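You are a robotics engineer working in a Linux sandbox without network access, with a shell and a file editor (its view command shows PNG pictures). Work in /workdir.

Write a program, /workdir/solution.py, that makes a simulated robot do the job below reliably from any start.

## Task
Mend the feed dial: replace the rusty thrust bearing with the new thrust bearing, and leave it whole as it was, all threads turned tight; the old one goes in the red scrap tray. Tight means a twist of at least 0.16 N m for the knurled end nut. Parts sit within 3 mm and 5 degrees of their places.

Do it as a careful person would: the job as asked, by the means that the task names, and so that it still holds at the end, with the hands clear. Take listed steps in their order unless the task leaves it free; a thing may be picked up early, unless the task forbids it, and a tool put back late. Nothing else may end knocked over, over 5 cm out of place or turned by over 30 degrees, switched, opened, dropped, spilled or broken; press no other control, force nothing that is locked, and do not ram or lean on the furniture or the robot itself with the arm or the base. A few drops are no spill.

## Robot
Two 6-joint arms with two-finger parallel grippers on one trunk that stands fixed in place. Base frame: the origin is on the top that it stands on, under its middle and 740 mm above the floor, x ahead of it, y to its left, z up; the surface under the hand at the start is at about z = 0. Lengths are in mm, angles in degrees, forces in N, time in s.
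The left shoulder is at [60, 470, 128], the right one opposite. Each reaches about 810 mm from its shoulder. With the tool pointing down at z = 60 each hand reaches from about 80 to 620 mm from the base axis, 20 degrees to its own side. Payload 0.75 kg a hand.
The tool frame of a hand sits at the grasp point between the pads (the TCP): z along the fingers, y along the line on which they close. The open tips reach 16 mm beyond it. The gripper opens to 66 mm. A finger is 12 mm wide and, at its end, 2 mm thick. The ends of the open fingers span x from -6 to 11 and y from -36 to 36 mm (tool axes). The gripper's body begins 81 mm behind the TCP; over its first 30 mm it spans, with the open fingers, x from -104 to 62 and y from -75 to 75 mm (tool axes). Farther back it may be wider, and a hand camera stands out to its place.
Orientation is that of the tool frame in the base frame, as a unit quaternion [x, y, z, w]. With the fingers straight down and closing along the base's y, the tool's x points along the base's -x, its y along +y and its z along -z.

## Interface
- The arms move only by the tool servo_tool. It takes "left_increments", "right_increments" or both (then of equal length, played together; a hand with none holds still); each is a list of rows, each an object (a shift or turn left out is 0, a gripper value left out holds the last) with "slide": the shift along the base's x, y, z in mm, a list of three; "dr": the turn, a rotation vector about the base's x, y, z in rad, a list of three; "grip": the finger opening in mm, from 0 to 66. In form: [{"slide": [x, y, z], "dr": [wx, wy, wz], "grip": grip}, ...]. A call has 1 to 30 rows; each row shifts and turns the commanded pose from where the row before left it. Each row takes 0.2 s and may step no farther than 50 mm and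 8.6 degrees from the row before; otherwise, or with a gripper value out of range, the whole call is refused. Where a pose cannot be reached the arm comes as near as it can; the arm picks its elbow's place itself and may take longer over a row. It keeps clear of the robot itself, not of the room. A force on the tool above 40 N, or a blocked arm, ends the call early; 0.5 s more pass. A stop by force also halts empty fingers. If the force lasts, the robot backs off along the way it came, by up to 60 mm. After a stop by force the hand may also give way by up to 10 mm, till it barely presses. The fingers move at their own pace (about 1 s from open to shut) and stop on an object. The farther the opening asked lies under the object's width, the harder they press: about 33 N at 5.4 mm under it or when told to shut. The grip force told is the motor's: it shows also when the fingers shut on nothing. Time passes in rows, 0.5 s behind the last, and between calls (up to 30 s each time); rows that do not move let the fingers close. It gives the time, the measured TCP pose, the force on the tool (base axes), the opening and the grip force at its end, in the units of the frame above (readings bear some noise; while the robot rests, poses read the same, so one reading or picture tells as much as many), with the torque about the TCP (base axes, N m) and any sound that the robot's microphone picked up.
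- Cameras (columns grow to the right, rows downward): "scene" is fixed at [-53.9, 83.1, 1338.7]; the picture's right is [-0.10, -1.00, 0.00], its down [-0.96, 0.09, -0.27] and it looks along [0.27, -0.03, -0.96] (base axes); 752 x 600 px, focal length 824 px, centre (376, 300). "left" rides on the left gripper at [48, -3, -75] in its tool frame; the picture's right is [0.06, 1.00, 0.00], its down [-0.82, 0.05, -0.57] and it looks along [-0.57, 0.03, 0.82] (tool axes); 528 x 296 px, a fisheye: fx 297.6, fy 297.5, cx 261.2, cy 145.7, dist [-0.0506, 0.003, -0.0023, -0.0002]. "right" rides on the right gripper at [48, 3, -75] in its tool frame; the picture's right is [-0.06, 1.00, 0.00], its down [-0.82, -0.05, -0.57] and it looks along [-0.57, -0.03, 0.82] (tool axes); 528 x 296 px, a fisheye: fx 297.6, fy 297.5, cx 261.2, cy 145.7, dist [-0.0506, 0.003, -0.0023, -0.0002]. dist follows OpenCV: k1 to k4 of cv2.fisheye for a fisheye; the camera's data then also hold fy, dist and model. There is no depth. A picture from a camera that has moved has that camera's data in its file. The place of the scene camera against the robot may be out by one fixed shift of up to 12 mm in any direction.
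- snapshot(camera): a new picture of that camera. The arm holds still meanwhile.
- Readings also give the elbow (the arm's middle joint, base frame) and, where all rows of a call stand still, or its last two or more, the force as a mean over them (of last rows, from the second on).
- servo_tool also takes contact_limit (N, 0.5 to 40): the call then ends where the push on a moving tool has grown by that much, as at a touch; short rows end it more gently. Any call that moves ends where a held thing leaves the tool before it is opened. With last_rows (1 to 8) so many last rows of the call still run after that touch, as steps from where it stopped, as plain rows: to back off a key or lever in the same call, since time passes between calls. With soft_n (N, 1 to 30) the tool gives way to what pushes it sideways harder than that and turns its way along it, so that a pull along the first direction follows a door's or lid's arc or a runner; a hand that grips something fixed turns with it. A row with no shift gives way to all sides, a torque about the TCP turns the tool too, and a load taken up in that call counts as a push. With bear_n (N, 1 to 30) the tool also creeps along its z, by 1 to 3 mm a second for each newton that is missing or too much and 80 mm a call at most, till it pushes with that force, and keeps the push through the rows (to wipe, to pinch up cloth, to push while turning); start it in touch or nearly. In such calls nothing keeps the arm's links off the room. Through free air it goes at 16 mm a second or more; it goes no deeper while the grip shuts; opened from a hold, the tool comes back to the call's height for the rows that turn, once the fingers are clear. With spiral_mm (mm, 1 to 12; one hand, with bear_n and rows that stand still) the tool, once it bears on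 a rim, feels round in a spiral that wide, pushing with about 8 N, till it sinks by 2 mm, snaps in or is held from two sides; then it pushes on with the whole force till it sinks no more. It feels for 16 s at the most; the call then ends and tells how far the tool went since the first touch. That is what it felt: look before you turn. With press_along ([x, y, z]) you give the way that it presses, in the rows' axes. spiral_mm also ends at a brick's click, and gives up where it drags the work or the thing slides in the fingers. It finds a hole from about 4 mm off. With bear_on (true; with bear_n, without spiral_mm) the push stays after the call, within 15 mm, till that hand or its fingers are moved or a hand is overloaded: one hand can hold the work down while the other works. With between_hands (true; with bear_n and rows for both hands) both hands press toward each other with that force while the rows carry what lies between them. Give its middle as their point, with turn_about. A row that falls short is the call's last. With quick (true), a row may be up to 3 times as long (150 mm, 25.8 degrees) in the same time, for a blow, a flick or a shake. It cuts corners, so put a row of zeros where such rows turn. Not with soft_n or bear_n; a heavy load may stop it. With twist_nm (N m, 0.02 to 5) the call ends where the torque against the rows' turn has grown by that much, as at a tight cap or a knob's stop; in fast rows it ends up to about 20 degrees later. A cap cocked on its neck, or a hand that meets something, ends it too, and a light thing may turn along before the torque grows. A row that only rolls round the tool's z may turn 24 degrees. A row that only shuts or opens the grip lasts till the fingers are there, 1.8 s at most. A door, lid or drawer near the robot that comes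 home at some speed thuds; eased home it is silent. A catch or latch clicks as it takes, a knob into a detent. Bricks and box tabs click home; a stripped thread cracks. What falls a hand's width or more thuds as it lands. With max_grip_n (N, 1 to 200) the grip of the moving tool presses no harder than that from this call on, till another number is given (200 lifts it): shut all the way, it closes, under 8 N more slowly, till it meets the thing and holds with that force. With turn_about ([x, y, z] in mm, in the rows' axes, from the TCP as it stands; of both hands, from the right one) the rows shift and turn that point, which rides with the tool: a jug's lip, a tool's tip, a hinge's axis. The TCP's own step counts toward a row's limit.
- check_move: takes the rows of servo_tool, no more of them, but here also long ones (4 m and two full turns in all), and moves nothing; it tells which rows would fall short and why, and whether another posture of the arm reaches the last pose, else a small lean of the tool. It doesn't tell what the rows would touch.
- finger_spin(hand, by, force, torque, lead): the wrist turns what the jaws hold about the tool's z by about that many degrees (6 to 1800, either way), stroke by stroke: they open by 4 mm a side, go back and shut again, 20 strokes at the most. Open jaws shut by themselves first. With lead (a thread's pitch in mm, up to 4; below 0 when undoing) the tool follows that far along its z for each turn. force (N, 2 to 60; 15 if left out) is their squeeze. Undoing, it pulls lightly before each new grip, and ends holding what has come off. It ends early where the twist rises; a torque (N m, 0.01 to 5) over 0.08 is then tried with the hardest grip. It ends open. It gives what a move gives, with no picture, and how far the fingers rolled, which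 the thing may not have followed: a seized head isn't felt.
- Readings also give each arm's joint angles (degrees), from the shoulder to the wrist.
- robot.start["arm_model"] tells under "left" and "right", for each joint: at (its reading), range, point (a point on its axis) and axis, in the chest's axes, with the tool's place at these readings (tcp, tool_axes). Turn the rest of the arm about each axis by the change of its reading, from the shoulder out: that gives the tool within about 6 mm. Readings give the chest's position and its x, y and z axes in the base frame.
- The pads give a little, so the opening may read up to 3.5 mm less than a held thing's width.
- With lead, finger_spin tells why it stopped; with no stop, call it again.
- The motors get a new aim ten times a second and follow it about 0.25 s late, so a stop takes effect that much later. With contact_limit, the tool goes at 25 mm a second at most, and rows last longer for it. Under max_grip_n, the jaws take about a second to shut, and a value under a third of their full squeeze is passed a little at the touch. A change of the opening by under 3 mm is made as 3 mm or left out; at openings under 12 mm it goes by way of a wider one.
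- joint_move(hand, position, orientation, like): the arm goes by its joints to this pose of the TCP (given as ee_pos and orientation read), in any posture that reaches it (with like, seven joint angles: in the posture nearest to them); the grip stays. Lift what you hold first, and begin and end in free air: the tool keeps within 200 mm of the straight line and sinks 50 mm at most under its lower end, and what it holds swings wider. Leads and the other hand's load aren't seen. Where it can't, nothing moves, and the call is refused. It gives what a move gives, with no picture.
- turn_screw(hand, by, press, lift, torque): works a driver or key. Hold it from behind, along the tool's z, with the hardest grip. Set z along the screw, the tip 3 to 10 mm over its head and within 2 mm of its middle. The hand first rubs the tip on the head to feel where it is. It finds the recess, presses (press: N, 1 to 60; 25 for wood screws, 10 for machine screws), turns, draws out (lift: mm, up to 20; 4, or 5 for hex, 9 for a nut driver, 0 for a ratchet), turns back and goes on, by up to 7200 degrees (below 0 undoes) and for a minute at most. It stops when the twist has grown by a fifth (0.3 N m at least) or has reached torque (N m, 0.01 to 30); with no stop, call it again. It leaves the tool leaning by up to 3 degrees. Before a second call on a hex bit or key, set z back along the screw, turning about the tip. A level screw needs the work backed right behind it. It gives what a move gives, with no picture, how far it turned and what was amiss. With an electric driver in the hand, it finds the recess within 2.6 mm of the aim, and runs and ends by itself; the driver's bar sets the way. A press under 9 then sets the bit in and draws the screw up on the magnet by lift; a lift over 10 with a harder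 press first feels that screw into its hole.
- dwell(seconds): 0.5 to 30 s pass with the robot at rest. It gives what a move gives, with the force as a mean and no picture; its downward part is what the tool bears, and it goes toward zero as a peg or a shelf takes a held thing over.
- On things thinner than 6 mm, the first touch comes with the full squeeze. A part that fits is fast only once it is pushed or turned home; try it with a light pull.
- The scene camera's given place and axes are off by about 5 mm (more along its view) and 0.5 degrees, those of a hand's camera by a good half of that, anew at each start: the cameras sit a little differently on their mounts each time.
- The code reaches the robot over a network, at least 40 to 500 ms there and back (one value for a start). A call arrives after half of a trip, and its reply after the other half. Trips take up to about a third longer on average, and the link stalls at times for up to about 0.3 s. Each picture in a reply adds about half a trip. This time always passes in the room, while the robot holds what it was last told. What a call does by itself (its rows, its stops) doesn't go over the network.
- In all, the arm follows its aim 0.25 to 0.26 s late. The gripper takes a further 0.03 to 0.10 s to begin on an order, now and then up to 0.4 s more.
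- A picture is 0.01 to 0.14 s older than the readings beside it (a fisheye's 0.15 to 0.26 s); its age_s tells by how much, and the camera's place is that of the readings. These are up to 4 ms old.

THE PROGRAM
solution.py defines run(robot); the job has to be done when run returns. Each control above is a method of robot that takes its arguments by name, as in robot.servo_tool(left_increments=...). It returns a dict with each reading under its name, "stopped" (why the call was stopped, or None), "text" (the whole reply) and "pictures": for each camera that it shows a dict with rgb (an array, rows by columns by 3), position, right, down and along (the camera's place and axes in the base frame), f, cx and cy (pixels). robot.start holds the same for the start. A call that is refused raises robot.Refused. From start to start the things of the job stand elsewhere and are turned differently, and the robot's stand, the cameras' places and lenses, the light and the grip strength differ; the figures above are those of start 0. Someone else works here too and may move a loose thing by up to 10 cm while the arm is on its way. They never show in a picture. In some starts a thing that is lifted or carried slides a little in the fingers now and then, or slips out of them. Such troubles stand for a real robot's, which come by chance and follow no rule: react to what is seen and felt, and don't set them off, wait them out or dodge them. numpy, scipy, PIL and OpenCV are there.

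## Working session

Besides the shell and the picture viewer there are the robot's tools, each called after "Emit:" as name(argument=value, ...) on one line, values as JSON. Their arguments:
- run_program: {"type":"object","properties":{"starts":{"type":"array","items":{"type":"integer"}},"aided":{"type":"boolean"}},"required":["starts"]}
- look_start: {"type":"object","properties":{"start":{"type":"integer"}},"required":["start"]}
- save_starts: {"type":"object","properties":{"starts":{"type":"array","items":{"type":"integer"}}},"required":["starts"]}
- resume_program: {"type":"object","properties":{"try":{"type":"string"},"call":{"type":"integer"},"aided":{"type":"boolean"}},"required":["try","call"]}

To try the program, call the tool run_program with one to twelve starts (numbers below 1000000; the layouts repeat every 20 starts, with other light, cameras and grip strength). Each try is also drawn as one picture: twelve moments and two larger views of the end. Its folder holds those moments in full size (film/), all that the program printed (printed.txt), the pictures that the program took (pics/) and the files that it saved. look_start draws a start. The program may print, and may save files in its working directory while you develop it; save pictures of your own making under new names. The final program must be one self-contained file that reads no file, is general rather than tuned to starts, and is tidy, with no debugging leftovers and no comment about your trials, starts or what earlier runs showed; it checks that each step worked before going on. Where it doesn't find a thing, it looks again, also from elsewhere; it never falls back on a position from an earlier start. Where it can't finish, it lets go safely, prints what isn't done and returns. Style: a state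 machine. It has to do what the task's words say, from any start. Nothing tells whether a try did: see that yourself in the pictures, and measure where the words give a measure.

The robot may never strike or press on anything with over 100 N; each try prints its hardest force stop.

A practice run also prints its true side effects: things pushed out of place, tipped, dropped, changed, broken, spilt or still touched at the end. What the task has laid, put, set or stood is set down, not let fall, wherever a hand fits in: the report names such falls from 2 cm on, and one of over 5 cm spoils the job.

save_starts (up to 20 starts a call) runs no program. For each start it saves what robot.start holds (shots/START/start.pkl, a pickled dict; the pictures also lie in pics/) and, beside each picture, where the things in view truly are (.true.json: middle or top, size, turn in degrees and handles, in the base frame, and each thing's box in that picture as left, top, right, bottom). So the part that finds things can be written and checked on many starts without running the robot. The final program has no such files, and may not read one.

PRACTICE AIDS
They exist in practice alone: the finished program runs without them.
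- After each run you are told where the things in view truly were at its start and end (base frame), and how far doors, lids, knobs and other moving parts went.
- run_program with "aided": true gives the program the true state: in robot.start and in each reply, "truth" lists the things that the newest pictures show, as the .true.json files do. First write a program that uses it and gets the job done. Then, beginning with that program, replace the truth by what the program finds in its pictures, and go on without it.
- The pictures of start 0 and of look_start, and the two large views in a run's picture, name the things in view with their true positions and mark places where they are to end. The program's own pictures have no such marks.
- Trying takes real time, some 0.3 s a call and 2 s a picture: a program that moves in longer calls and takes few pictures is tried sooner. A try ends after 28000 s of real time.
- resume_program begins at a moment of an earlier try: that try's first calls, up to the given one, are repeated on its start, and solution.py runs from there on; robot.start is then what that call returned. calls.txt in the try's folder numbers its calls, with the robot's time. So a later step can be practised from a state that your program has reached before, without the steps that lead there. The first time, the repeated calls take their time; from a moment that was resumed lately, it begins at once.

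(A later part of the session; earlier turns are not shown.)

```bash
cd /workdir && cat src/60_arm.py
```

```text
class Setback(Exception):
    """A step has not worked; the job goes on from what is known of the parts."""


class Arm:
    """One arm with its hand and camera. All poses given to it and by it are true poses."""

    CRUISE = 205.0
    PRELOAD = 8.0  # about the strain that bearing down leaves
    FRICTION = np.radians([0.06, 0.65, 0.25, 0.1, 0.15, 0.08])

    def __init__(self, robot, side, belief):
        self.robot, self.side, self.belief = robot, side, belief
        start = robot.start
        chest = frame(start["chest position"], Rotation.from_matrix(np.transpose(start["chest axes"])).as_matrix())
        self.chain = Chain(start["arm_model"][side], chest)
        self.sense = np.zeros(6)  # which way each joint has last turned
        self.strain = np.zeros(3)  # how far the command has gone beyond a hand that is held back
        self.aim = None  # the z axis of the commanded pose, while it is known
        self.load = None
        self.mishaps = 0  # setbacks since the load was gripped
        self.failed_grasps = []
        self.calibrated = False
        self.outward = np.sign(self.chain.shoulder[1])
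        self.take(start)
        picture = Picture(start["pictures"][side])
        self.told_mount = self.mount = inverse(self.read) @ picture.told
        self.mount_share = 0.0
        self.find_mount(picture)

    # -- where the hand is --------------------------------------------------
    def take(self, reply):
        side = self.side
        self.read = frame(reply[f"{side}_ee_pos"], Rotation.from_quat(reply[f"{side}_orientation"]).as_matrix())
        self.angles = self.chain.solve(self.read, np.radians(reply[f"{side}_joint angles"])[JOINTS])
        self.width = reply[f"{side}_width"]
        self.push = reply[f"{side}_force"][2]
        self.stop = reply.get("stopped") or ""

    def bend(self, angles):
        errors = self.belief[self.side]
        return errors[:6] + errors[6:12] * self.chain.weight_torques(angles)

    @property
    def pose(self):
        errors = self.belief[self.side]
        wrist = self.chain.forward(self.angles + self.bend(self.angles))[0]
        return shifted(wrist, errors[12:15]) @ nudged(np.eye(4), errors[15:])

    @property
    def yaw(self):
        return yaw_and_lean(self.pose)[0]

    def winding(self, pose):
        """How far the wrist is rolled from its middle at a pose, anticlockwise from above."""
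        return wrap(yaw_and_lean(pose)[0] - self.chain.heading(pose[:3, 3]))

    def wrist_for(self, pose):
        errors = self.belief[self.side]
        return shifted(pose @ inverse(nudged(np.eye(4), errors[15:])), -errors[12:15])

    def reaches(self, pose, spare=6.0):
        return self.chain.reaches(self.wrist_for(pose), spare)

    def underside(self, pose, width):
        """Points under the hand and the forearm at a pose."""
        joints = self.chain.forward(self.chain.solve(self.wrist_for(pose)))[1]
        return np.vstack([carry(pose, hand_underside(width)), np.linspace(joints[2], joints[4], 40) - 40 * EZ])

    def drawn_in(self, pose, spare=18):
        """The pose, drawn toward the shoulder as far as it takes to reach it."""
        inward = unit((self.chain.shoulder - pose[:3, 3]) * (1, 1, 0))
        for _ in range(200):
            if self.chain.slack(self.wrist_for(pose)) >= spare:
                break
            pose = shifted(pose, 2 * inward)
        return pose

    # -- the camera ---------------------------------------------------------
    def find_mount(self, picture):
        """Find how the camera sits on the hand from where it sees the open fingers."""
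        picture.pose = self.told_mount
        fingers, guess = finger_edges(self.width), frame((1.5, 0, 0))
        rough = max((seek_shape(picture, fingers, shifted(guess, depth * self.told_mount[:3, 2]), spread(3.2, 0.25))
                     for depth in range(-12, 13, 3)), key=lambda fit: fit.share)
        fit = fit_shape(picture, fingers, guess, spread(2.5, 0.25), reaches=(2, 1.5, 1.5), start=rough.pose)
        if fit.share > self.mount_share:
            self.mount, self.mount_share = inverse(fit.pose) @ self.told_mount, fit.share

    def look(self):
        """A picture with the fingers and their load blanked out; the load is measured first."""
        picture = Picture(self.robot.snapshot(camera=self.side)["pictures"][self.side])
        if self.mount_share < 0.85 and self.width > 60 and not self.load:
            self.find_mount(picture)
        self.angles = self.chain.solve(picture.told @ inverse(self.told_mount), self.angles)
        tool, jacobian = self.pose, self.chain.jacobian(self.angles + self.bend(self.angles))
        picture.side, picture.pose, picture.slopes = self.side, tool @ self.mount, self.belief.placed(self.side, 0)
        for hull in finger_hulls(self.width):
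            picture.hide(carry(tool, hull))
        if self.load:
            self.measure_load(picture)
        slopes = np.hstack([jacobian, jacobian * self.chain.weight_torques(self.angles),
                            np.eye(6)[:, :3], np.kron(np.eye(2), tool[:3, :3])])
        picture.slopes = self.belief.placed(self.side, lever(picture.pose[:3, 3] - tool[:3, 3]) @ slopes)
        return picture

    def look_from(self, pose):
        """Go to a pose and look, with empty fingers open wide."""
        self.travel(pose)
        if not self.load and self.width < 60:
            self.grip(66)
        return self.look()

    def measure_load(self, picture):
        """The load is taken to sit much as it was gripped, unless it has clearly slid."""
        part, tool = self.load, self.pose
        axes = np.kron(np.eye(2), tool[:3, :3])
        firm, slid = (self.belief.sight(picture, part.shape, tool @ part.gripped, axes @ doubt @ axes.T)
                      for doubt in (spread((1.2, 0.7, 0.6), (0.2, 0.25, 2)), spread((4, 0.7, 4), (1, 7, 3))))
        if slid.share > max(firm.share + 0.14, 0.4):
            part.in_hand = part.gripped = inverse(tool) @ slid.pose
        elif firm.share > 0.4:
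            part.in_hand = inverse(tool) @ firm.pose
        for x, y, radius, foot, top in part.shape.solids:
            rim = (x, y, 0) + (radius + 1) * circle(10)
            picture.hide(carry(tool @ part.in_hand, np.vstack([rim + foot * EZ, rim + top * EZ])))

    # -- moving -------------------------------------------------------------
    def play(self, rows, **settings):
        """Run rows; False if the robot ended them early."""
        self.strain = np.zeros(3)
        for first in range(0, len(rows), 30):
            batch = rows[first:first + 30]
            reply = self.robot.servo_tool(**{f"{self.side}_increments": batch}, **settings)
            self.take(reply)
            if self.stop:
                self.sense, self.aim = np.zeros(6), self.read[:3, 2]
            elif "out of reach" in reply["text"]:
                self.aim = None
            elif self.aim is not None:
                for row in batch:
                    self.aim = rotation(row.get("dr", np.zeros(3))) @ self.aim
            if self.load and not self.load.fills(self.width):
                raise Setback(f"the {self.unload(Where.LOST).name} has slipped out of the fingers")
            if self.stop:
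                return False
        return True

    def path(self, goals, step):
        """Joint readings along straight lines through the goals."""
        path, pose = [self.angles], self.pose
        for goal in goals:
            ends = []
            for end in (pose, goal):
                yaw, lean = yaw_and_lean(end)
                ends.append(np.r_[end[:3, 3], self.chain.unwound(yaw, end[:3, 3]), lean])
            way = ends[1] - ends[0]
            count = int(np.ceil(max(1, norm(way[:3]) / step, (abs(way[3]) + np.degrees(norm(way[4:]))) / 7.5)))
            for at in np.linspace(*ends, count + 1)[1:]:
                angles = self.chain.solve(self.wrist_for(hand_pose(at[:3], at[3], at[4:])), path[-1])
                path.append(angles - self.bend(angles - self.bend(angles)))
            pose = goal

    def rows(self, path):
        """Rows along a path; where a joint turns back, they first take up its friction."""
        rows, lead, pose = [], np.zeros(6), self.chain.forward(path[0])[0]
        for before, after in zip(path, path[1:]):
            sense = np.where(abs(after - before) > np.radians(0.06), np.sign(after - before), self.sense)
            lead, self.sense = lead + (sense - self.sense) * self.FRICTION, sense
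            twist = gap(self.chain.forward(after + lead)[0], pose)
            count = int(np.ceil(max(1, norm(twist[:3]) / 48, np.degrees(norm(twist[3:])) / 8.4)))
            rows += [{"slide": (twist[:3] / count).tolist(), "dr": (twist[3:] / count).tolist()}] * count
            pose = nudged(pose, twist)
        return rows

    def move(self, *goals, step=30, **settings):
        return self.play(self.rows(self.path(goals, step)), **settings)

    def over(self, pose, height=CRUISE):
        return self.drawn_in(shifted(pose, EZ * max(0, height - pose[2, 3])))

    def travel(self, goal):
        """Go to a pose by way of a height that clears the dial."""
        if not (self.move(self.over(self.pose), self.over(goal)) and self.move(self.drawn_in(goal, 8), step=20)):
            raise Setback(f"the {self.side} arm was stopped on its way")

    def rest(self):
        place = np.array([230, 430 * self.outward, 320])
        if norm(self.pose[:3, 3] - place) > 50:
            self.travel(hand_pose(place, -40 * self.outward))

    def settle(self, goal, within=0.6, tries=6):
        """Correct what the soft joints fall short by."""
        for _ in range(tries):
            miss = gap(goal, self.pose)
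            if max(norm(miss[:2]), abs(miss[2]) / 2, 0.7 * np.degrees(norm(miss[3:]))) < within:
                return True
            if not self.move(nudged(self.pose, 0.4 * miss), nudged(self.pose, 0.8 * miss)) or abs(self.push) > 20:
                break
        return False

    def creep(self, goal, stride, play=0.0):
        """Go straight up or down in short calls; False where something bars the way.

        Sideways errors are left alone within `play` and while the hand stalls, so as not to fight a guide.
        """
        way, strain, stalled = np.sign(goal[2, 3] - self.pose[2, 3]), np.zeros(3), False
        for _ in range(40):
            before, step = self.pose, gap(goal, self.pose)
            if way * step[2] < 1.0:
                return True
            step[:2] *= max(0.0, 1 - play / max(norm(step[:2]), 1e-6))
            step[2] = np.clip(step[2], -stride, stride)
            step[3:] *= 0.5
            if stalled:
                step = np.r_[3 * way * EZ, 0, 0, 0]
            if not self.move(nudged(before, step), step=4):
                break
            short = gap(nudged(before, step), self.pose)[:3]
            stalled = short[2] / step[2] > 0.75
            self.strain = strain = (strain + short) * (short[2] / step[2] > 0.25)
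            if way * strain[2] > (12 if way < 0 else 20) or not -19 < self.push < 13:
                break
        return False

    def rise(self, height, stride=20):
        """Go straight up to a height; False where the hand is held back."""
        way = height - self.pose[2, 3]
        return way < 0 or self.creep(self.drawn_in(shifted(self.pose, way * EZ), 8), stride, play=0.5)

    def feel_for_hole(self):
        """Circle on a rim till the load drops over it; False if it does not."""
        height = self.pose[2, 3]
        self.play([{"slide": (-self.strain).tolist()}])
        self.play([{}] * 3, bear_n=5, spiral_mm=3)
        self.sense, self.strain = np.zeros(6), -self.PRELOAD * EZ
        return self.pose[2, 3] < height - 1.5

    def grip(self, width):
        """Set the fingers, with the strain taken back first so that the hand stays where it is."""
        ease = [{"slide": (-self.strain).tolist()}] * bool(norm(self.strain) > 1)
        self.play(ease + [{"grip": float(np.clip(width, 0, 66))}])

    def seize(self, part, pose):
        """Shut the fingers on a part that stands at a pose."""
        self.grip(0)
        if not part.fills(self.width):
            self.grip(part.opening)
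            raise Setback(f"the fingers did not close on the {part.name}")
        part.in_hand = part.gripped = inverse(self.pose) @ pose
        part.in_hand[1, 3] -= carry(part.in_hand, part.grip_point(part.pitch))[1]
        self.load, self.mishaps, part.where = part, 0, Where.HAND

    @property
    def foot(self):
        """The height of the load's underside."""
        return (self.pose @ self.load.in_hand)[2, 3]

    def unload(self, where):
        part, self.load = self.load, None
        part.where, part.on_table = where, self.pose @ part.in_hand
        part.left_at = part.on_table
        return part

    def release(self, where):
        """Let the load go where it is, and tell its pose."""
        part = self.unload(where)
        self.grip(min(part.opening, self.width + 11))
        return part.left_at

    def fix_aim(self):
        """Set the command to the reading, so that its z axis is known. The hand sags by it."""
        if self.aim is None:
            self.take(self.robot.joint_move(hand=self.side, position=self.read[:3, 3].tolist(),
                                            orientation=Rotation.from_matrix(self.read[:3, :3]).as_quat().tolist()))
            self.sense, self.aim = np.zeros(6), self.read[:3, 2]

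    def roll(self, degrees, step, **settings):
        """Turn the last joint alone, clockwise as seen from above."""
        axis = self.read[:3, 2] if self.aim is None else self.aim
        count = max(1, int(np.ceil(abs(degrees) / step)))
        self.sense = np.zeros(6)
        return self.play([{"dr": (axis * np.radians(degrees / count)).tolist()}] * count, **settings)
```

```bash
cd /workdir && cat src/00_head.py src/40_parts.py; cat dev/harness.py dev/stub.sh dev/tr.sh; ls runs/056_start351
```

```text
"""Replaces the thrust bearing of the feed dial.

The dial is taken apart from the top (nut, crank, lock ring, drum, bearing), the rusty
bearing goes into the scrap tray, and the stack is built up again on the new one. The
hands' true poses come from fitting known shapes to the pictures of their cameras.
"""
from collections import Counter, namedtuple
from contextlib import suppress
from enum import Enum, auto
from itertools import islice

import cv2
import numpy as np
from numpy.linalg import norm
from scipy.ndimage import gaussian_filter1d
from scipy.spatial.transform import Rotation

FLANGE, SHOULDER, SPINDLE_TOP = 70.0, 133.0, 148.0
PITCH = 1.25
THREAD_LENGTH = 7.5


class Where(Enum):
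    SPINDLE = auto()
    HAND = auto()
    TABLE = auto()
    TRAY = auto()
    LOST = auto()


class Finish(Enum):
    """Tint of a surface, and half the logarithm of its brightness against the table's."""
    STEEL = (0.0, 0.02, 0.08)
    BLACK = (0.0, 0.05, -0.33)
    RUST = (0.52, -0.3, -0.15)
    BRASS = (0.12, -0.7, 0.08)


TILTS = (-46, -20, -10, 0, 10, 20, 34)  # of the hand about its closing line; beyond them it meets the table


class Part:
    """A part of the dial, and what is known of its whereabouts.

    Standing, it is gripped at the height `pad[1]`, `pad[0]` along the fingers' width. After a fall
    it may lie turned about its y by one of `pitches`; it is then gripped by `handle` (point, width).
    """

    def __init__(self, name, shape, finish, level, pad, keeps_yaw=False, pitches=(90,), handle=None):
        self.name, self.shape, self.finish, self.pad, self.keeps_yaw = name, shape, finish, pad, keeps_yaw
        self.radius, self.height = shape.walls[0][2], shape.rings[0][2] or shape.rings[1][2]
        self.span = max(np.hypot(x, y) + radius for x, y, radius, _, _ in shape.solids)
        self.round = self.span < self.radius + 1
        self.pitches, self.handle = pitches, handle or (self.height / 2 * EZ, 2 * self.radius)
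        self.seat = frame(level * EZ)
        self.where = Where.SPINDLE
        self.on_dial = self.seat
        self.on_table, self.floor, self.pitch = frame(), 0.0, 0
        self.identified, self.false_leads = True, []
        self.in_hand = self.gripped = self.left_at = None

    @property
    def seated(self):
        miss = gap(self.on_dial, self.seat)
        return not self.pitch and abs(miss[2]) < 2.5 and (self.round or abs(np.degrees(miss[5])) < 3.5)

    @property
    def possible_pitches(self):
        return (0,) if self.left_at is None else (0, *self.pitches)

    @property
    def width(self):
        return self.handle[1] if self.pitch else 2 * self.radius

    @property
    def opening(self):
        return min(66.0, self.width + 16)

    def fills(self, width):
        return abs(width + 0.7 - self.width) < 3.5

    def rest(self, pitch):
        """How it lies on the table at a pitch; on its side, a handle off the axis droops to the table."""
        height = {0: 0, 90: self.radius, 180: self.height}[abs(pitch)]
        return shifted(pitched(pitch), height * EZ) @ upright(0, 0 if self.round else 5 * np.sign(pitch))

    def at_rest(self, pose, floor):
        """The pose and the pitch in which the part comes to rest from a pose."""
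        axis = pose[:3, 2]
        ahead = unit(axis * (1, 1, 0) if self.round and abs(axis[2]) < 0.7 else np.cross(pose[:3, 1], EZ))
        pitch = (0, 90, 180, -90)[round(np.degrees(np.arctan2(axis @ ahead, axis[2])) / 90) % 4]
        return upright((*pose[:2, 3], floor), np.degrees(np.arctan2(ahead[1], ahead[0]))) @ self.rest(pitch), pitch

    def lay(self, pose, floor):
        (self.on_table, self.pitch), self.floor = self.at_rest(pose, floor), floor

    def grip_point(self, pitch):
        return self.handle[0] if pitch else self.pad[1] * EZ

    def grasp(self, yaw, tilt=0.0, pitch=0):
        """The hand's pose in the part's frame, with the pads across its middle."""
        level = frame(self.grip_point(pitch), self.rest(pitch)[:3, :3].T)
        return level @ hand_pose(0.06 * abs(tilt) * EZ, yaw) @ pitched(tilt) @ frame((-self.pad[0], 0, -10))

    def grasps(self, tilts=(0,), pitch=0):
        step = 45 if self.keeps_yaw else 15  # between these yaws the pads may turn the rim a little
        yaws = (0, 180) if abs(pitch) == 90 else np.arange(0, 360, step) if self.round else (90, 270)
        return [self.grasp(yaw, tilt, pitch) for tilt in tilts for yaw in yaws]

    def attitude(self, in_hand):
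        """The rest, as near to standing as the hand's tilt allows, in which to put the part down; and its pitch."""
        standing = np.degrees(np.arctan2(in_hand[0, 2], -in_hand[2, 2]))
        tilts = wrap(standing + np.array([0, 90, -90, 180]))
        tilt = next(tilt for tilt in tilts if TILTS[0] - 15 < tilt < TILTS[-1] + 15)
        pose = hand_pose((0, 0, 0), 0) @ pitched(np.clip(tilt, TILTS[0], TILTS[-1])) @ in_hand
        rest, pitch = self.at_rest(pose, 0)
        return frame((rest[2, 3] + 0.25 * abs(wrap(np.degrees(np.arccos(pose[2, 2] * 0.9999)), 90))) * EZ,
                     pose[:3, :3]), pitch

    def face(self, picture, pose):
        """The colours of the upper face, or of the side where that is up."""
        height = self.height * (0.6 + 0.4 * pose[2, 2])
        return np.vstack([colours_round(picture, pose, radius, height)
                          for radius in (self.radius / 2 + 3, self.radius - 2.5)])

    def unrolled(self, picture, pose):
        """The marks on the lower side, by height and angle: their weights times their 0th, 1st and 2nd power."""
        outward = circle(720)
        points = carry(pose, self.radius * outward + np.arange(2, 14, 0.5)[:, None, None] * EZ)
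        pixels = picture.project(points)
        facing = (unit(picture.pose[:3, 3] - points) * (outward @ pose[:3, :3].T)).sum(2)
        shade = np.log(picture.sample(pixels, picture.rgb).mean(2) + 12)
        marks = shade - gaussian_filter1d(shade, 8, mode="wrap")
        return np.maximum(facing - 0.4 * facing.max(), 0) * picture.shows(pixels) * marks ** np.arange(3)[:, None, None]

    def upside_down(self, picture, pose, screens=()):
        """Whether the ticks of the scale are round the end that the pose takes for the top."""
        outward, band = circle(200), np.array([2.5, 3.5, 4.5])
        points = carry(pose, self.radius * outward + np.array([band, self.height - band])[..., None, None] * EZ)
        facing = (unit(picture.pose[:3, 3] - points.mean((0, 1))) * (outward @ pose[:3, :3].T)).sum(1)
        seen = facing > 0.6 * facing.max()
        for rim in points[:, 1]:
            seen &= picture.shows(picture.project(rim)) & picture.sees_past(screens, rim, 4.0)
        shade = np.log(picture.sample(picture.project(points), picture.rgb).mean((1, 3)) + 12)
        foot, top = abs(2 * shade - np.roll(shade, 2, 1) - np.roll(shade, -2, 1))[:, seen].sum(1)
        return top > foot

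    def has_its_finish(self, picture, pose):
        handle = colours_round(picture, pose @ frame(self.handle[0]), 2, -10)
        if not self.round and is_red(handle).sum() < len(handle) / 2:
            return False
        face = self.face(picture, pose)
        ground = colours_round(picture, frame((*pose[:2, 3], 0)), self.radius + 14)
        if min(len(face), len(ground)) < 6:
            return False
        face, ground = np.median(face, axis=0), np.median(ground, axis=0)
        if face.min() > 235:  # glare, as only bright metal gives it
            return self.finish in (Finish.STEEL, Finish.BRASS)
        seen = np.r_[tint(face), 0.5 * np.log((face.sum() + 1) / (ground.sum() + 1))]
        return min(Finish, key=lambda finish: norm(seen - finish.value)) is self.finish


def turn_between(before, after):
    """The likeliest turn, in degrees, between two lists of unrolled views, and how well they agree at it."""
    if not (before and after):
        return 0.0, 0.0
    products = np.fft.irfft((np.fft.rfft(sum(before)).conj() * np.fft.rfft(sum(after))[::-1]).sum(1))
    variance = abs(products[0] * products[2])
    agreement = products[1] / np.sqrt(variance + 0.02 * variance.max() + 1e-12)
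    turns = wrap(np.linspace(0, 360, len(agreement), endpoint=False))
    best = np.argmax(agreement - abs(turns) / 1500)
    return turns[best], agreement[best]

"""dev only: tracing, pickling for resume"""
import sys,time; sys.path.insert(0,'/workdir/dev')
import lib
from lib import *
D=lambda g:np.r_[g[:3],np.degrees(g[3:])]
def notes(r): return [t for t in r['text'].split('\n') if t.strip() and not t.startswith(('left_','right_','chest','clock')) and 'allow a turn' not in t and 'stops so far' not in t]
class Rec:
    def __init__(s,robot,n=0): s.r=robot; s.start=robot.start; s.Refused=robot.Refused; s.n=n; s.last=robot.start; s.truth=robot.start.get('truth',[]); s.out=open('trace.txt','w')
    def __getattr__(s,n):
        f=getattr(s.r,n)
        def g(**k):
            r=f(**k); s.n+=1; s.last={**s.last,**r}
            if n=='snapshot': s.truth=r.get('truth',[])
            elif notes(r) or r['stopped']: T('   note',r['stopped'],[x[:160] for x in notes(r)])
            return r
        return g
R=None
def T(*a): print(f'#{R.n}',*a,file=R.out,flush=True)
class P(pickle.Pickler):
    def persistent_id(s,o): return 'robot' if isinstance(o,Rec) else None
class U(pickle.Unpickler):
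    def persistent_load(s,p): return R
def near(a):
    L=R.last; return ''
def tr(name):
    key={'rusty bearing':'rusty','new bearing':'new thr','drum':'drum','lock ring':'lock ring','crank':'crank','end nut':'end nut'}[name]
    for t in R.truth:
        if key in t['name'] and 'centre' in t: return (t['centre'],t['yaw'],t['tilt'])
def wrapm(cls,name,after):
    f=getattr(cls,name)
    def g(self,*a,**k):
        r=f(self,*a,**k); after(self,r,*a,**k); return r
    setattr(cls,name,g)
def hook():
    SH={id(v):k for k,v in vars(lib).items() if isinstance(v,Shape)}
    def learn(b,r,s): T('   learn share %.2f n %d'%(s.share,s.count),'innov',D(s.doubt@s.weight))
    wrapm(Belief,'learn',learn)
    wrapm(Belief,'loosen',lambda b,r,side:T('   loosen',side,sys._getframe(2).f_code.co_name))
    def sight(b,s,pic,shape,guess,*a,**k):
        if s.share<.55 and sys._getframe(2).f_code.co_name!='<genexpr>' and pic.dist is not None and 'find_' not in sys._getframe(2).f_code.co_qualname+sys._getframe(3).f_code.co_qualname and 'sight_part' not in sys._getframe(2).f_code.co_qualname: T('   POOR',SH.get(id(shape),'whole'),'%.2f n %d'%(s.share,s.count),D(s.doubt@s.weight))
    wrapm(Belief,'sight',sight)
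    def ml(a,r,p):
        q=a.pose@a.load.in_hand; T('   load',a.load.name,'in hand',a.load.in_hand[:3,3],'tilt',np.degrees(a.load.in_hand[:2,2]),'at',q[:3,3],'yaw %.1f'%yaw_of(q),'true',tr(a.load.name))
    wrapm(Arm,'measure_load',ml)
    def play(a,r,rows,**k):
        s=np.sum([x.get('slide',[0,0,0]) for x in rows],0); d=np.degrees(np.sum([x.get('dr',[0,0,0]) for x in rows],0)); L=R.last
        T(' ',a.side[0],sys._getframe(2).f_code.co_name,sys._getframe(3).f_code.co_name,len(rows),s.round(1),'rz %.0f'%d[2],'->',a.pose[:3,3].round(1),'yaw %.0f lean %.1f'%(a.yaw,lean_of(a.pose)),'F',L[a.side+'_force'],'tw %.2f w %.1f'%(-L[a.side+'_wrist_torque'][2],a.width),k or '')
    wrapm(Arm,'play',play)
    wrapm(Bench,'sight_on_dial',lambda b,r,p,part,*a,**k:T('   on dial',part.name,r,'z %.1f yaw %.1f'%(part.on_dial[2,3],yaw_of(part.on_dial)),tr(part.name)))
    wrapm(Bench,'sight_on_table',lambda b,r,p,part,*a:T('   on table',part.name,r,'pitch',part.pitch,part.on_table[:3,3],'%.1f'%yaw_of(part.on_table),tr(part.name)))
    wrapm(Bench,'leads',lambda b,r,p,part:T('   leads',part.name,sorted((round(l.doubt),l.pose[:2,3].round().tolist()) for l in r)[:3],tr(part.name)))
    wrapm(Bench,'find_close',lambda b,r,p,part:T('   close',part.name,r,part.where.name,'pitch',part.pitch,part.on_table[:3,3],'%.0f'%yaw_of(part.on_table),tr(part.name)))
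    wrapm(Bench,'sight_tray',lambda b,r,p:T('   tray',r,b.tray[:2,3] if r else '',[t.get('top') for t in R.truth if 'tray' in t['name']]))
    wrapm(Bench,'sight_part',lambda b,r,p,part,*a,**k:r is None and 'find_' not in sys._getframe(2).f_code.co_name and 'at_rest' not in sys._getframe(2).f_code.co_name and T('   POOR',part.name))
    wrapm(Bench,'calibrate',lambda b,r,a:T('   calibrated',a.side,'dial',b.belief['dial'],tr('end nut')))
    def rs(b,r,a): np.save(f'scale_{R.n:04d}.npy',sum(r)); T('   scale views',len(r),tr('drum'))
    wrapm(Bench,'read_scale',rs)
    def un(p,r,pic,pose):
        import copy; q=copy.copy(pic); q.rgb=pic.rgb.astype(np.uint8); q.smooth=None; pickle.dump((q,pose,tr('drum')),open(f'view_{R.n:04d}.pkl','wb'))
    wrapm(Part,'unrolled',un)
    tb=lib.turn_between
    def tb2(a,b):
        r=tb(a,b); T('   turn_between %.1f %.2f'%r,tr('drum')); return r
    lib.turn_between=tb2
    enter=Job.enter
    def e(job,state):
        if state is not State.CHOOSE:
            T('====',state.name,job.part and job.part.name,'t',R.last['clock'])
            with open(f'job_{R.n:04d}.pkl','wb') as f: P(f).dump((job,state))
            if job.stop and job.stop(job,state): return State.DONE
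        try: return enter(job,state)
        except Exception as x: T('!!!!',repr(x)); raise
    Job.enter=e; Job.stop=None
for c in list(vars(lib).values()):
    if isinstance(c,type) and c.__module__=='builtins' and c.__name__ in vars(lib): c.__module__='lib'
def go(robot,run=None,call=0,stop=None,first=None):
    global R
    R=Rec(robot,call); hook(); Job.stop=staticmethod(stop) if stop else None
    if run is None: job,state=Job(R),State.SURVEY
    else:
        job,state=U(open(f'/workdir/runs/{run}/job_{call:04d}.pkl','rb')).load(); upgrade(job)
    if first: state=first(job) or State.CHOOSE
    t=time.process_time(); job.run(state); print('calls',R.n,'clock',R.last['clock'],'cpu %.0f'%(time.process_time()-t))
    return job
def load(run,call=None):
    fs=sorted(glob.glob(f'/workdir/runs/{run}/job_*.pkl')); f=[x for x in fs if call is None or int(x[-8:-4])<=call][-1]
    return U(open(f,'rb')).load()[0]
def data(run,call):
    snaps=[int(l.split()[0]) for l in open(f'/workdir/runs/{run}/calls.txt') if 'snapshot' in l]
    fs=[f for f in sorted(glob.glob(f'/workdir/runs/{run}/pics/*.png'),key=lambda f:int(f.split('/')[-1].split('_')[0])) if '/000_' not in f]
    f=fs[snaps.index(call)+len(fs)-len(snaps)]; d=json.load(open(f[:-3]+'json')); d['rgb']=cv2.imread(f)[...,::-1].copy(); d['side']=f.split('_')[-1][:-4]; return d
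class Replay:
    def __init__(s,d): s.d=d
    def snapshot(s,camera): return {'pictures':{camera:s.d}}
def relook(job,d):
    a=[a for a in job.bench.arms if a.side==d['side']][0]; a.robot=Replay(d); p=Picture(d)
    a.angles=a.chain.solve(p.told@inverse(a.told_mount)); return a
def calls(run,pat): return [int(l.split()[0][1:]) for l in open(f'/workdir/runs/{run}/trace.txt') if pat in l]
def upgrade(job):
    """old pickles -> present classes"""
    b=job.bench; r=R
    class Fake: pass
    import lib
    A=lib.Arm; lib.Arm=lambda *a:None
    fresh=Bench(None); lib.Arm=A
    for p,q in zip(b.parts,fresh.parts):
        keep={k:v for k,v in vars(p).items() if k in ('seat','where','on_dial','on_table','in_hand','gripped','floor','pitch','identified','false_leads','left_at')}
        p.__dict__.clear(); p.__dict__.update(vars(q)); p.__dict__.update(keep)
        if 'left_at' not in keep and p.in_hand is not None: p.left_at=p.on_table
    for a in b.arms: a.__dict__.setdefault('mount_share',1.0); a.__dict__.setdefault('mishaps',0); a.__dict__.setdefault('failed_grasps',[]); a.chain.limits[4,0]=np.radians(20)
    b.__dict__.setdefault('dial_found',True); job.__dict__.setdefault('inspected',True); job.__dict__.setdefault('scale',[]); job.__dict__.setdefault('aligned',False)
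    return job
_load=load
def load(run,call=None): return upgrade(_load(run,call))
#!/bin/bash
# stub.sh [RUN CALL]
cat > /workdir/solution.py <<E
import sys; sys.path.insert(0,'/workdir/dev')
import harness
def run(robot):
    harness.go(robot${1:+,'$1',$2}${3:+,$3})
E
#!/bin/bash
# tr.sh RUN from to [grep -v pattern]
awk -v a=$2 -v b=$3 '{n=substr($1,2)+0} n>=a&&n<=b' /workdir/runs/$1/trace.txt | grep -v "${4:-learn share}" | sed -e 's/  */ /g' -e 's/\[ /[/g' -e 's/ \]/]/g' -e 's/ rz -\?0 / /' -e 's/ move / /' | cut -c1-${W:-150}
calls.txt
film
film.png
pics
printed.txt
solution.py
```

View /workdir/runs/056_start351/film.png

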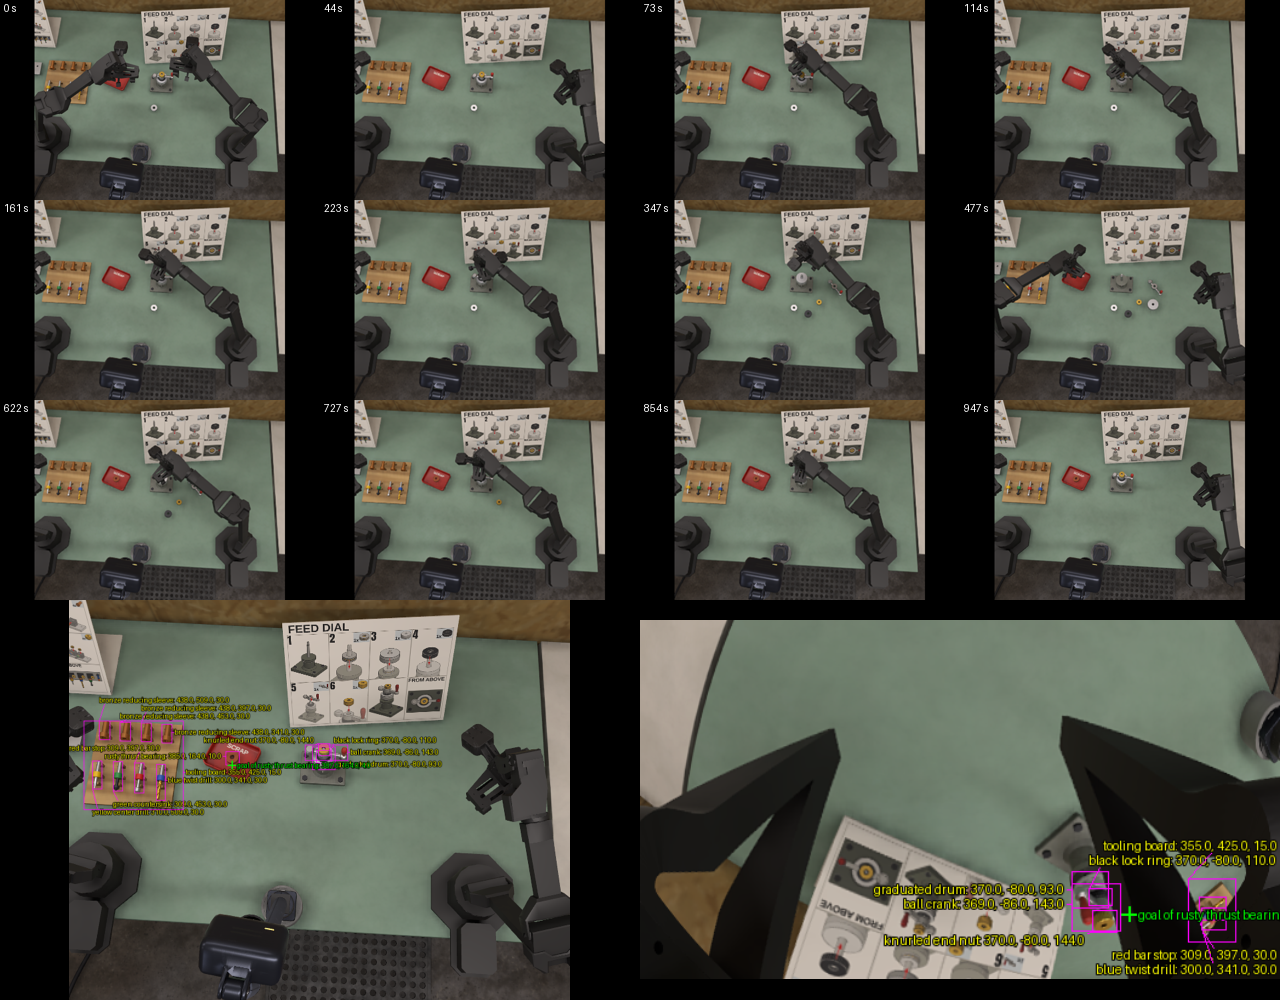

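```bash
cd /workdir && dev/stub.sh && cat solution.py && head -60 runs/056_start351/calls.txt | cut -c1-200
```

```text
import sys; sys.path.insert(0,'/workdir/dev')
import harness
def run(robot):
    harness.go(robot)
1 5.5 s servo_tool
2 6.2 s servo_tool
3 8.8 s servo_tool
4 9.6 s servo_tool
5 9.6 s snapshot
6 16.4 s servo_tool
7 17.2 s servo_tool
8 17.2 s snapshot
9 25.0 s servo_tool
10 25.8 s servo_tool
11 25.8 s snapshot
12 35.1 s servo_tool
13 35.9 s servo_tool
14 35.9 s snapshot
15 44.0 s servo_tool
16 44.8 s servo_tool
17 44.9 s snapshot
18 50.2 s servo_tool
19 52.0 s servo_tool
20 52.0 s snapshot
21 54.8 s servo_tool
22 56.6 s servo_tool
23 56.7 s snapshot
24 58.2 s servo_tool
25 61.2 s servo_tool
26 62.1 s servo_tool
27 62.1 s snapshot
28 64.0 s servo_tool
29 65.0 s servo_tool
30 66.0 s servo_tool
31 66.8 s joint_move
32 67.7 s servo_tool
33 68.7 s servo_tool
34 69.6 s servo_tool
35 71.0 s servo_tool
36 72.2 s servo_tool
37 73.3 s servo_tool
38 74.5 s servo_tool
39 75.9 s servo_tool
40 77.4 s servo_tool
41 78.2 s servo_tool
42 79.2 s servo_tool
43 79.2 s snapshot
44 86.0 s servo_tool
45 86.8 s servo_tool
46 86.8 s snapshot
47 95.8 s servo_tool
48 96.6 s servo_tool
49 96.7 s snapshot
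50 102.3 s servo_tool
51 105.5 s servo_tool
52 106.2 s servo_tool
53 106.3 s snapshot
54 108.2 s servo_tool
55 109.0 s servo_tool
56 109.9 s servo_tool
57 110.9 s servo_tool
58 112.3 s servo_tool
59 113.7 s servo_tool
60 114.4 s servo_tool
```

Emit:
run_program(starts=[351,350], aided=true)

```text
start 351: the program ran to its end; ended at 898 s after 675 calls; force stops 0; side effects: none; picture: runs/057_start351/film.png
truly, at the start (base frame, mm): new thrust bearing middle [238.0, -48.0, 6.0], turned -35.0 degrees; graduated drum middle [370.0, -80.0, 93.0], turned -90.0 degrees; black lock ring middle [370.0, -80.0, 110.0], turned -90.0 degrees; ball crank middle [370.0, -86.0, 143.0], turned -90.0 degrees; knurled end nut middle [370.0, -80.0, 144.0], turned -90.0 degrees; red scrap tray top [387.0, 164.0, 4.0], turned 69.0 degrees; red scrap tray middle [387.0, 164.0, 13.0], turned -111.0 degrees; feed dial leaflet middle [603.0, -181.0, 133.0], turned -84.0 degrees; blue twist drill middle [300.0, 341.0, 30.0], turned -90.0 degrees; bronze reducing sleeve middle [438.0, 341.0, 30.0], turned -90.0 degrees; red bar stop middle [309.0, 397.0, 30.0], turned -90.0 degrees
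truly, at the end (base frame, mm): new thrust bearing middle [370.0, -80.0, 76.0], turned -50.0 degrees; graduated drum middle [370.0, -80.0, 93.0], turned -90.0 degrees; black lock ring middle [370.0, -80.0, 110.0], turned -89.0 degrees; ball crank middle [370.0, -86.0, 143.0], turned -87.0 degrees; knurled end nut middle [370.0, -80.0, 144.0], turned 3.0 degrees; rusty thrust bearing middle [386.0, 163.0, 10.0], turned -15.0 degrees; red scrap tray top [387.0, 164.0, 4.0], turned 69.0 degrees; green countersink middle [309.0, 453.0, 30.0], turned -90.0 degrees; red bar stop middle [309.0, 397.0, 30.0], turned -90.0 degrees; yellow center drill middle [310.0, 509.0, 30.0], turned -90.0 degrees; blue twist drill middle [300.0, 341.0, 30.0], turned -90.0 degrees; tooling board middle [355.0, 425.0, 15.0], turned -90.0 degrees; bronze reducing sleeve middle [438.0, 453.0, 30.0], turned -90.0 degrees; bronze reducing sleeve middle [438.0, 397.0, 30.0], turned -90.0 degrees; bronze reducing sleeve middle [438.0, 509.0, 30.0], turned -90.0 degrees; bronze reducing sleeve middle [438.0, 341.0, 30.0], turned -90.0 degrees
The feed dial has its new bearing, the nut is tight, and the old bearing is in the tray.
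calls 675 clock 897.7 cpu 71

start 350: the program ran to its end; ended at 1164 s after 658 calls; force stops 0; side effects: none; picture: runs/057_start350/film.png
truly, at the start (base frame, mm): new thrust bearing middle [202.0, 66.0, 6.0], turned 152.0 degrees; graduated drum middle [320.0, -30.0, 93.0], turned -90.0 degrees; black lock ring middle [320.0, -30.0, 110.0], turned -90.0 degrees; ball crank middle [320.0, -36.0, 143.0], turned -90.0 degrees; knurled end nut middle [320.0, -30.0, 144.0], turned -90.0 degrees; rusty thrust bearing middle [320.0, -30.0, 76.0], turned -90.0 degrees; red scrap tray top [391.0, 215.0, 4.0], turned 98.0 degrees; red scrap tray middle [391.0, 215.0, 13.0], turned -82.0 degrees; blue twist drill middle [250.0, 391.0, 30.0], turned -90.0 degrees; bronze reducing sleeve middle [388.0, 391.0, 30.0], turned -90.0 degrees; red bar stop middle [259.0, 447.0, 30.0], turned -90.0 degrees; bronze reducing sleeve middle [388.0, 447.0, 30.0], turned -90.0 degrees; tooling board middle [305.0, 475.0, 15.0], turned -90.0 degrees; green countersink middle [259.0, 503.0, 30.0], turned -90.0 degrees; bronze reducing sleeve middle [388.0, 503.0, 30.0], turned -90.0 degrees
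truly, at the end (base frame, mm): graduated drum middle [320.0, -30.0, 93.0], turned -91.0 degrees; black lock ring middle [320.0, -30.0, 110.0], turned -85.0 degrees; ball crank middle [320.0, -36.0, 143.0], turned -90.0 degrees; knurled end nut middle [320.0, -30.0, 144.0], turned -16.0 degrees; rusty thrust bearing middle [392.0, 216.0, 10.0], turned -1.0 degrees; red scrap tray top [391.0, 215.0, 4.0], turned 98.0 degrees; blue twist drill middle [250.0, 391.0, 30.0], turned -90.0 degrees; tooling board middle [305.0, 475.0, 15.0], turned -90.0 degrees; bronze reducing sleeve middle [388.0, 447.0, 30.0], turned -90.0 degrees; bronze reducing sleeve middle [388.0, 391.0, 30.0], turned -90.0 degrees; bronze reducing sleeve middle [388.0, 503.0, 30.0], turned -90.0 degrees; bronze reducing sleeve middle [388.0, 559.0, 30.0], turned -90.0 degrees; red scrap tray middle [391.0, 215.0, 13.0], turned -82.0 degrees
The feed dial has its new bearing, the nut is tight, and the old bearing is in the tray.
calls 658 clock 1164.0 cpu 65
```

```bash
cd /workdir && grep -n -E "crank" runs/057_start351/trace.txt | cut -c1-170; grep -n "====" runs/057_start351/trace.txt | cut -c1-80
```

```text
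13:#8    POOR crank
14:#8    on dial crank False z 116.0 yaw -0.0 ([370.0, -86.0, 143.0], -90.0, 0)
22:#11    on dial crank True z 116.0 yaw -0.2 ([370.0, -86.0, 143.0], -90.0, 0)
30:#14    on dial crank True z 116.0 yaw -0.1 ([370.0, -86.0, 143.0], -90.0, 0)
190:#146 ==== PULL_OFF crank t 215.9
196:#150    on dial crank True z 116.0 yaw -0.4 ([370.0, -86.0, 143.0], -90.0, 0)
209:#162 ==== PARK crank t 234.8
212:#165    load crank in hand [ 1.24 -0.   24.88] tilt [2.81 0.11] at [ 366.37 -271.11   57.61] yaw -49.5 true ([359.0, -267.0, 85.0], -140.0, 2)
222:#174    on table crank True pitch 0 [ 369.07 -268.06    0.  ] -50.0 ([363.0, -263.0, 27.0], -140.0, 0)
604:#480 ==== PICK_UP crank t 627.6
609:#484    on table crank True pitch 0 [ 369.45 -268.47    0.  ] -50.6 ([363.0, -263.0, 27.0], -140.0, 0)
613:#487    on table crank True pitch 0 [ 369.7  -268.24    0.  ] -50.8 ([363.0, -263.0, 27.0], -140.0, 0)
617:#490    on table crank True pitch 0 [ 369.45 -268.43    0.  ] -50.9 ([363.0, -263.0, 27.0], -140.0, 0)
620:#492 ==== PUT_ON crank t 642.1
623:#495    load crank in hand [ 2.73  0.06 21.  ] tilt [ 0.08 -0.18] at [327.24 -85.99 184.16] yaw -0.7 true ([323.0, -85.0, 212.0], -90.0, 1)
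627:#498    load crank in hand [ 2.77 -0.03 21.02] tilt [ 0.17 -0.23] at [415.31 -94.01 185.2 ] yaw -0.0 true ([411.0, -92.0, 212.0], -90.0, 0)
633:#503    load crank in hand [ 2.72  0.03 20.99] tilt [ 0.08 -0.21] at [374.4  -87.95 157.95] yaw -0.5 true ([370.0, -85.0, 185.0], -90.0, 1)
653:#521    on dial crank True z 116.0 yaw 2.7 ([370.0, -86.0, 143.0], -87.0, 0)
829:#667    on dial crank True z 116.0 yaw 2.8 ([370.0, -86.0, 143.0], -87.0, 0)
836:#670    on dial crank True z 116.0 yaw 2.8 ([370.0, -86.0, 143.0], -87.0, 0)
844:#673    on dial crank True z 116.0 yaw 2.3 ([370.0, -86.0, 143.0], -87.0, 0)
1:#0 ==== SURVEY None t 0.0
34:#14 ==== SEARCH None t 34.1
47:#17 ==== IDENTIFY new bearing t 42.4
54:#23 ==== UNSCREW end nut t 54.0
176:#134 ==== PARK end nut t 202.3
190:#146 ==== PULL_OFF crank t 215.9
209:#162 ==== PARK crank t 234.8
223:#174 ==== PULL_OFF lock ring t 248.5
252:#199 ==== PARK lock ring t 278.0
264:#209 ==== NOTE_SCALE drum t 289.5
282:#219 ==== PULL_OFF drum t 310.2
305:#239 ==== PARK drum t 336.4
318:#250 ==== PULL_OFF rusty bearing t 349.3
343:#272 ==== PARK rusty bearing t 377.0
357:#284 ==== PICK_UP rusty bearing t 390.3
390:#312 ==== SCRAP rusty bearing t 428.4
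406:#325 ==== PICK_UP new bearing t 444.3
425:#340 ==== PUT_ON new bearing t 465.2
471:#378 ==== PICK_UP drum t 505.9
487:#390 ==== PUT_ON drum t 521.1
531:#427 ==== ALIGN drum t 559.4
549:#436 ==== PICK_UP lock ring t 578.4
566:#449 ==== PUT_ON lock ring t 595.2
604:#480 ==== PICK_UP crank t 627.6
620:#492 ==== PUT_ON crank t 642.1
654:#521 ==== PICK_UP end nut t 670.5
677:#540 ==== PUT_ON end nut t 691.0
709:#565 ==== TIGHTEN end nut t 717.3
822:#663 ==== INSPECT end nut t 866.2
848:#673 ==== FINISH end nut t 889.7
```

```bash
cd /workdir && grep -n -E "lock ring" runs/057_start350/trace.txt | cut -c1-220; cat dev/t30.py; cat dev/lib.py
```

```text
212:#167 ==== PULL_OFF lock ring t 310.7
218:#171    on dial lock ring True z 104.0 yaw -0.0 ([320.0, -30.0, 110.0], -90.0, 0)
233:#185 ==== PARK lock ring t 341.7
236:#188    load lock ring in hand [ 2.64 -0.08 18.49] tilt [-0.04 -0.17] at [ 237.58 -223.44   57.18] yaw 10.0 true ([232.0, -227.0, 63.0], -76.0, 0)
244:#195    on table lock ring True pitch 0 [ 239.37 -221.74    0.  ] 10.1 ([234.0, -226.0, 6.0], -76.0, 0)
530:#426 ==== PICK_UP lock ring t 754.5
535:#430    on table lock ring True pitch 0 [ 239.55 -220.83    0.  ] 10.1 ([234.0, -226.0, 6.0], -76.0, 0)
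539:#433    on table lock ring True pitch 0 [ 239.77 -221.04    0.  ] 10.1 ([234.0, -226.0, 6.0], -76.0, 0)
543:#436    on table lock ring True pitch 0 [ 239.72 -220.96    0.  ] 10.1 ([234.0, -226.0, 6.0], -76.0, 0)
548:#440 ==== PUT_ON lock ring t 778.1
551:#443    load lock ring in hand [ 2.35 -0.11 21.47] tilt [ 0.01 -0.04] at [274.02 -23.31 183.37] yaw 0.6 true ([270.0, -28.0, 190.0], -85.0, 0)
555:#446    load lock ring in hand [ 2.37 -0.05 21.48] tilt [ 0.04 -0.02] at [355.16 -49.97 182.85] yaw 0.8 true ([351.0, -55.0, 189.0], -85.0, 0)
561:#451    load lock ring in hand [ 2.38 -0.08 21.47] tilt [ 0.04 -0.04] at [323.46 -25.47 159.23] yaw 0.7 true ([320.0, -30.0, 165.0], -85.0, 0)
585:#473    on dial lock ring True z 104.0 yaw 0.1 ([320.0, -30.0, 110.0], -85.0, 0)
import sys; sys.path.insert(0,'/workdir/dev')
from harness import *
run=sys.argv[1]
ims=[]
for c in map(int,sys.argv[2:]):
    d=data(run,c); im=np.ascontiguousarray(d['rgb']); cv2.putText(im,str(c),(3,14),0,.5,(255,255,0)); 
    if im.shape[0]!=296: im=cv2.resize(im,(528,296))
    ims.append(im)
sheet(ims,3)
import glob,pickle,sys,os,json
for f in sorted(glob.glob('/workdir/src/*.py')): exec(compile(open(f).read(),f,'exec'))
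np.set_printoptions(precision=2,suppress=True,linewidth=170)
def draw(pic,items,scale=2,crop=None,text=''):
    im=cv2.resize(np.clip(pic.rgb,0,255).astype(np.uint8),None,fx=scale,fy=scale,interpolation=cv2.INTER_CUBIC)
    for px,col in items:
        for u,v in px: cv2.circle(im,(int(((u+.5)*scale-.5)*16),int(((v+.5)*scale-.5)*16)),10,col,-1,cv2.LINE_AA,4)
    if crop is not None:
        im=cv2.getRectSubPix(im,(int(crop[2]*scale),int(crop[3]*scale)),(float(crop[0]*scale),float(crop[1]*scale)))
    cv2.putText(im,text,(3,12),0,.45,(255,255,0))
    return im
def sheet(ims,cols,out='/workdir/pics/a.png'):
    ims=list(ims)
    while len(ims)%cols: ims.append(0*ims[0])
    cv2.imwrite(out,np.vstack([np.hstack(ims[i:i+cols]) for i in range(0,len(ims),cols)])[...,::-1])
def readpose(r,h): return frame(r[h+'_ee_pos'],Rotation.from_quat(r[h+'_orientation']).as_matrix())
```

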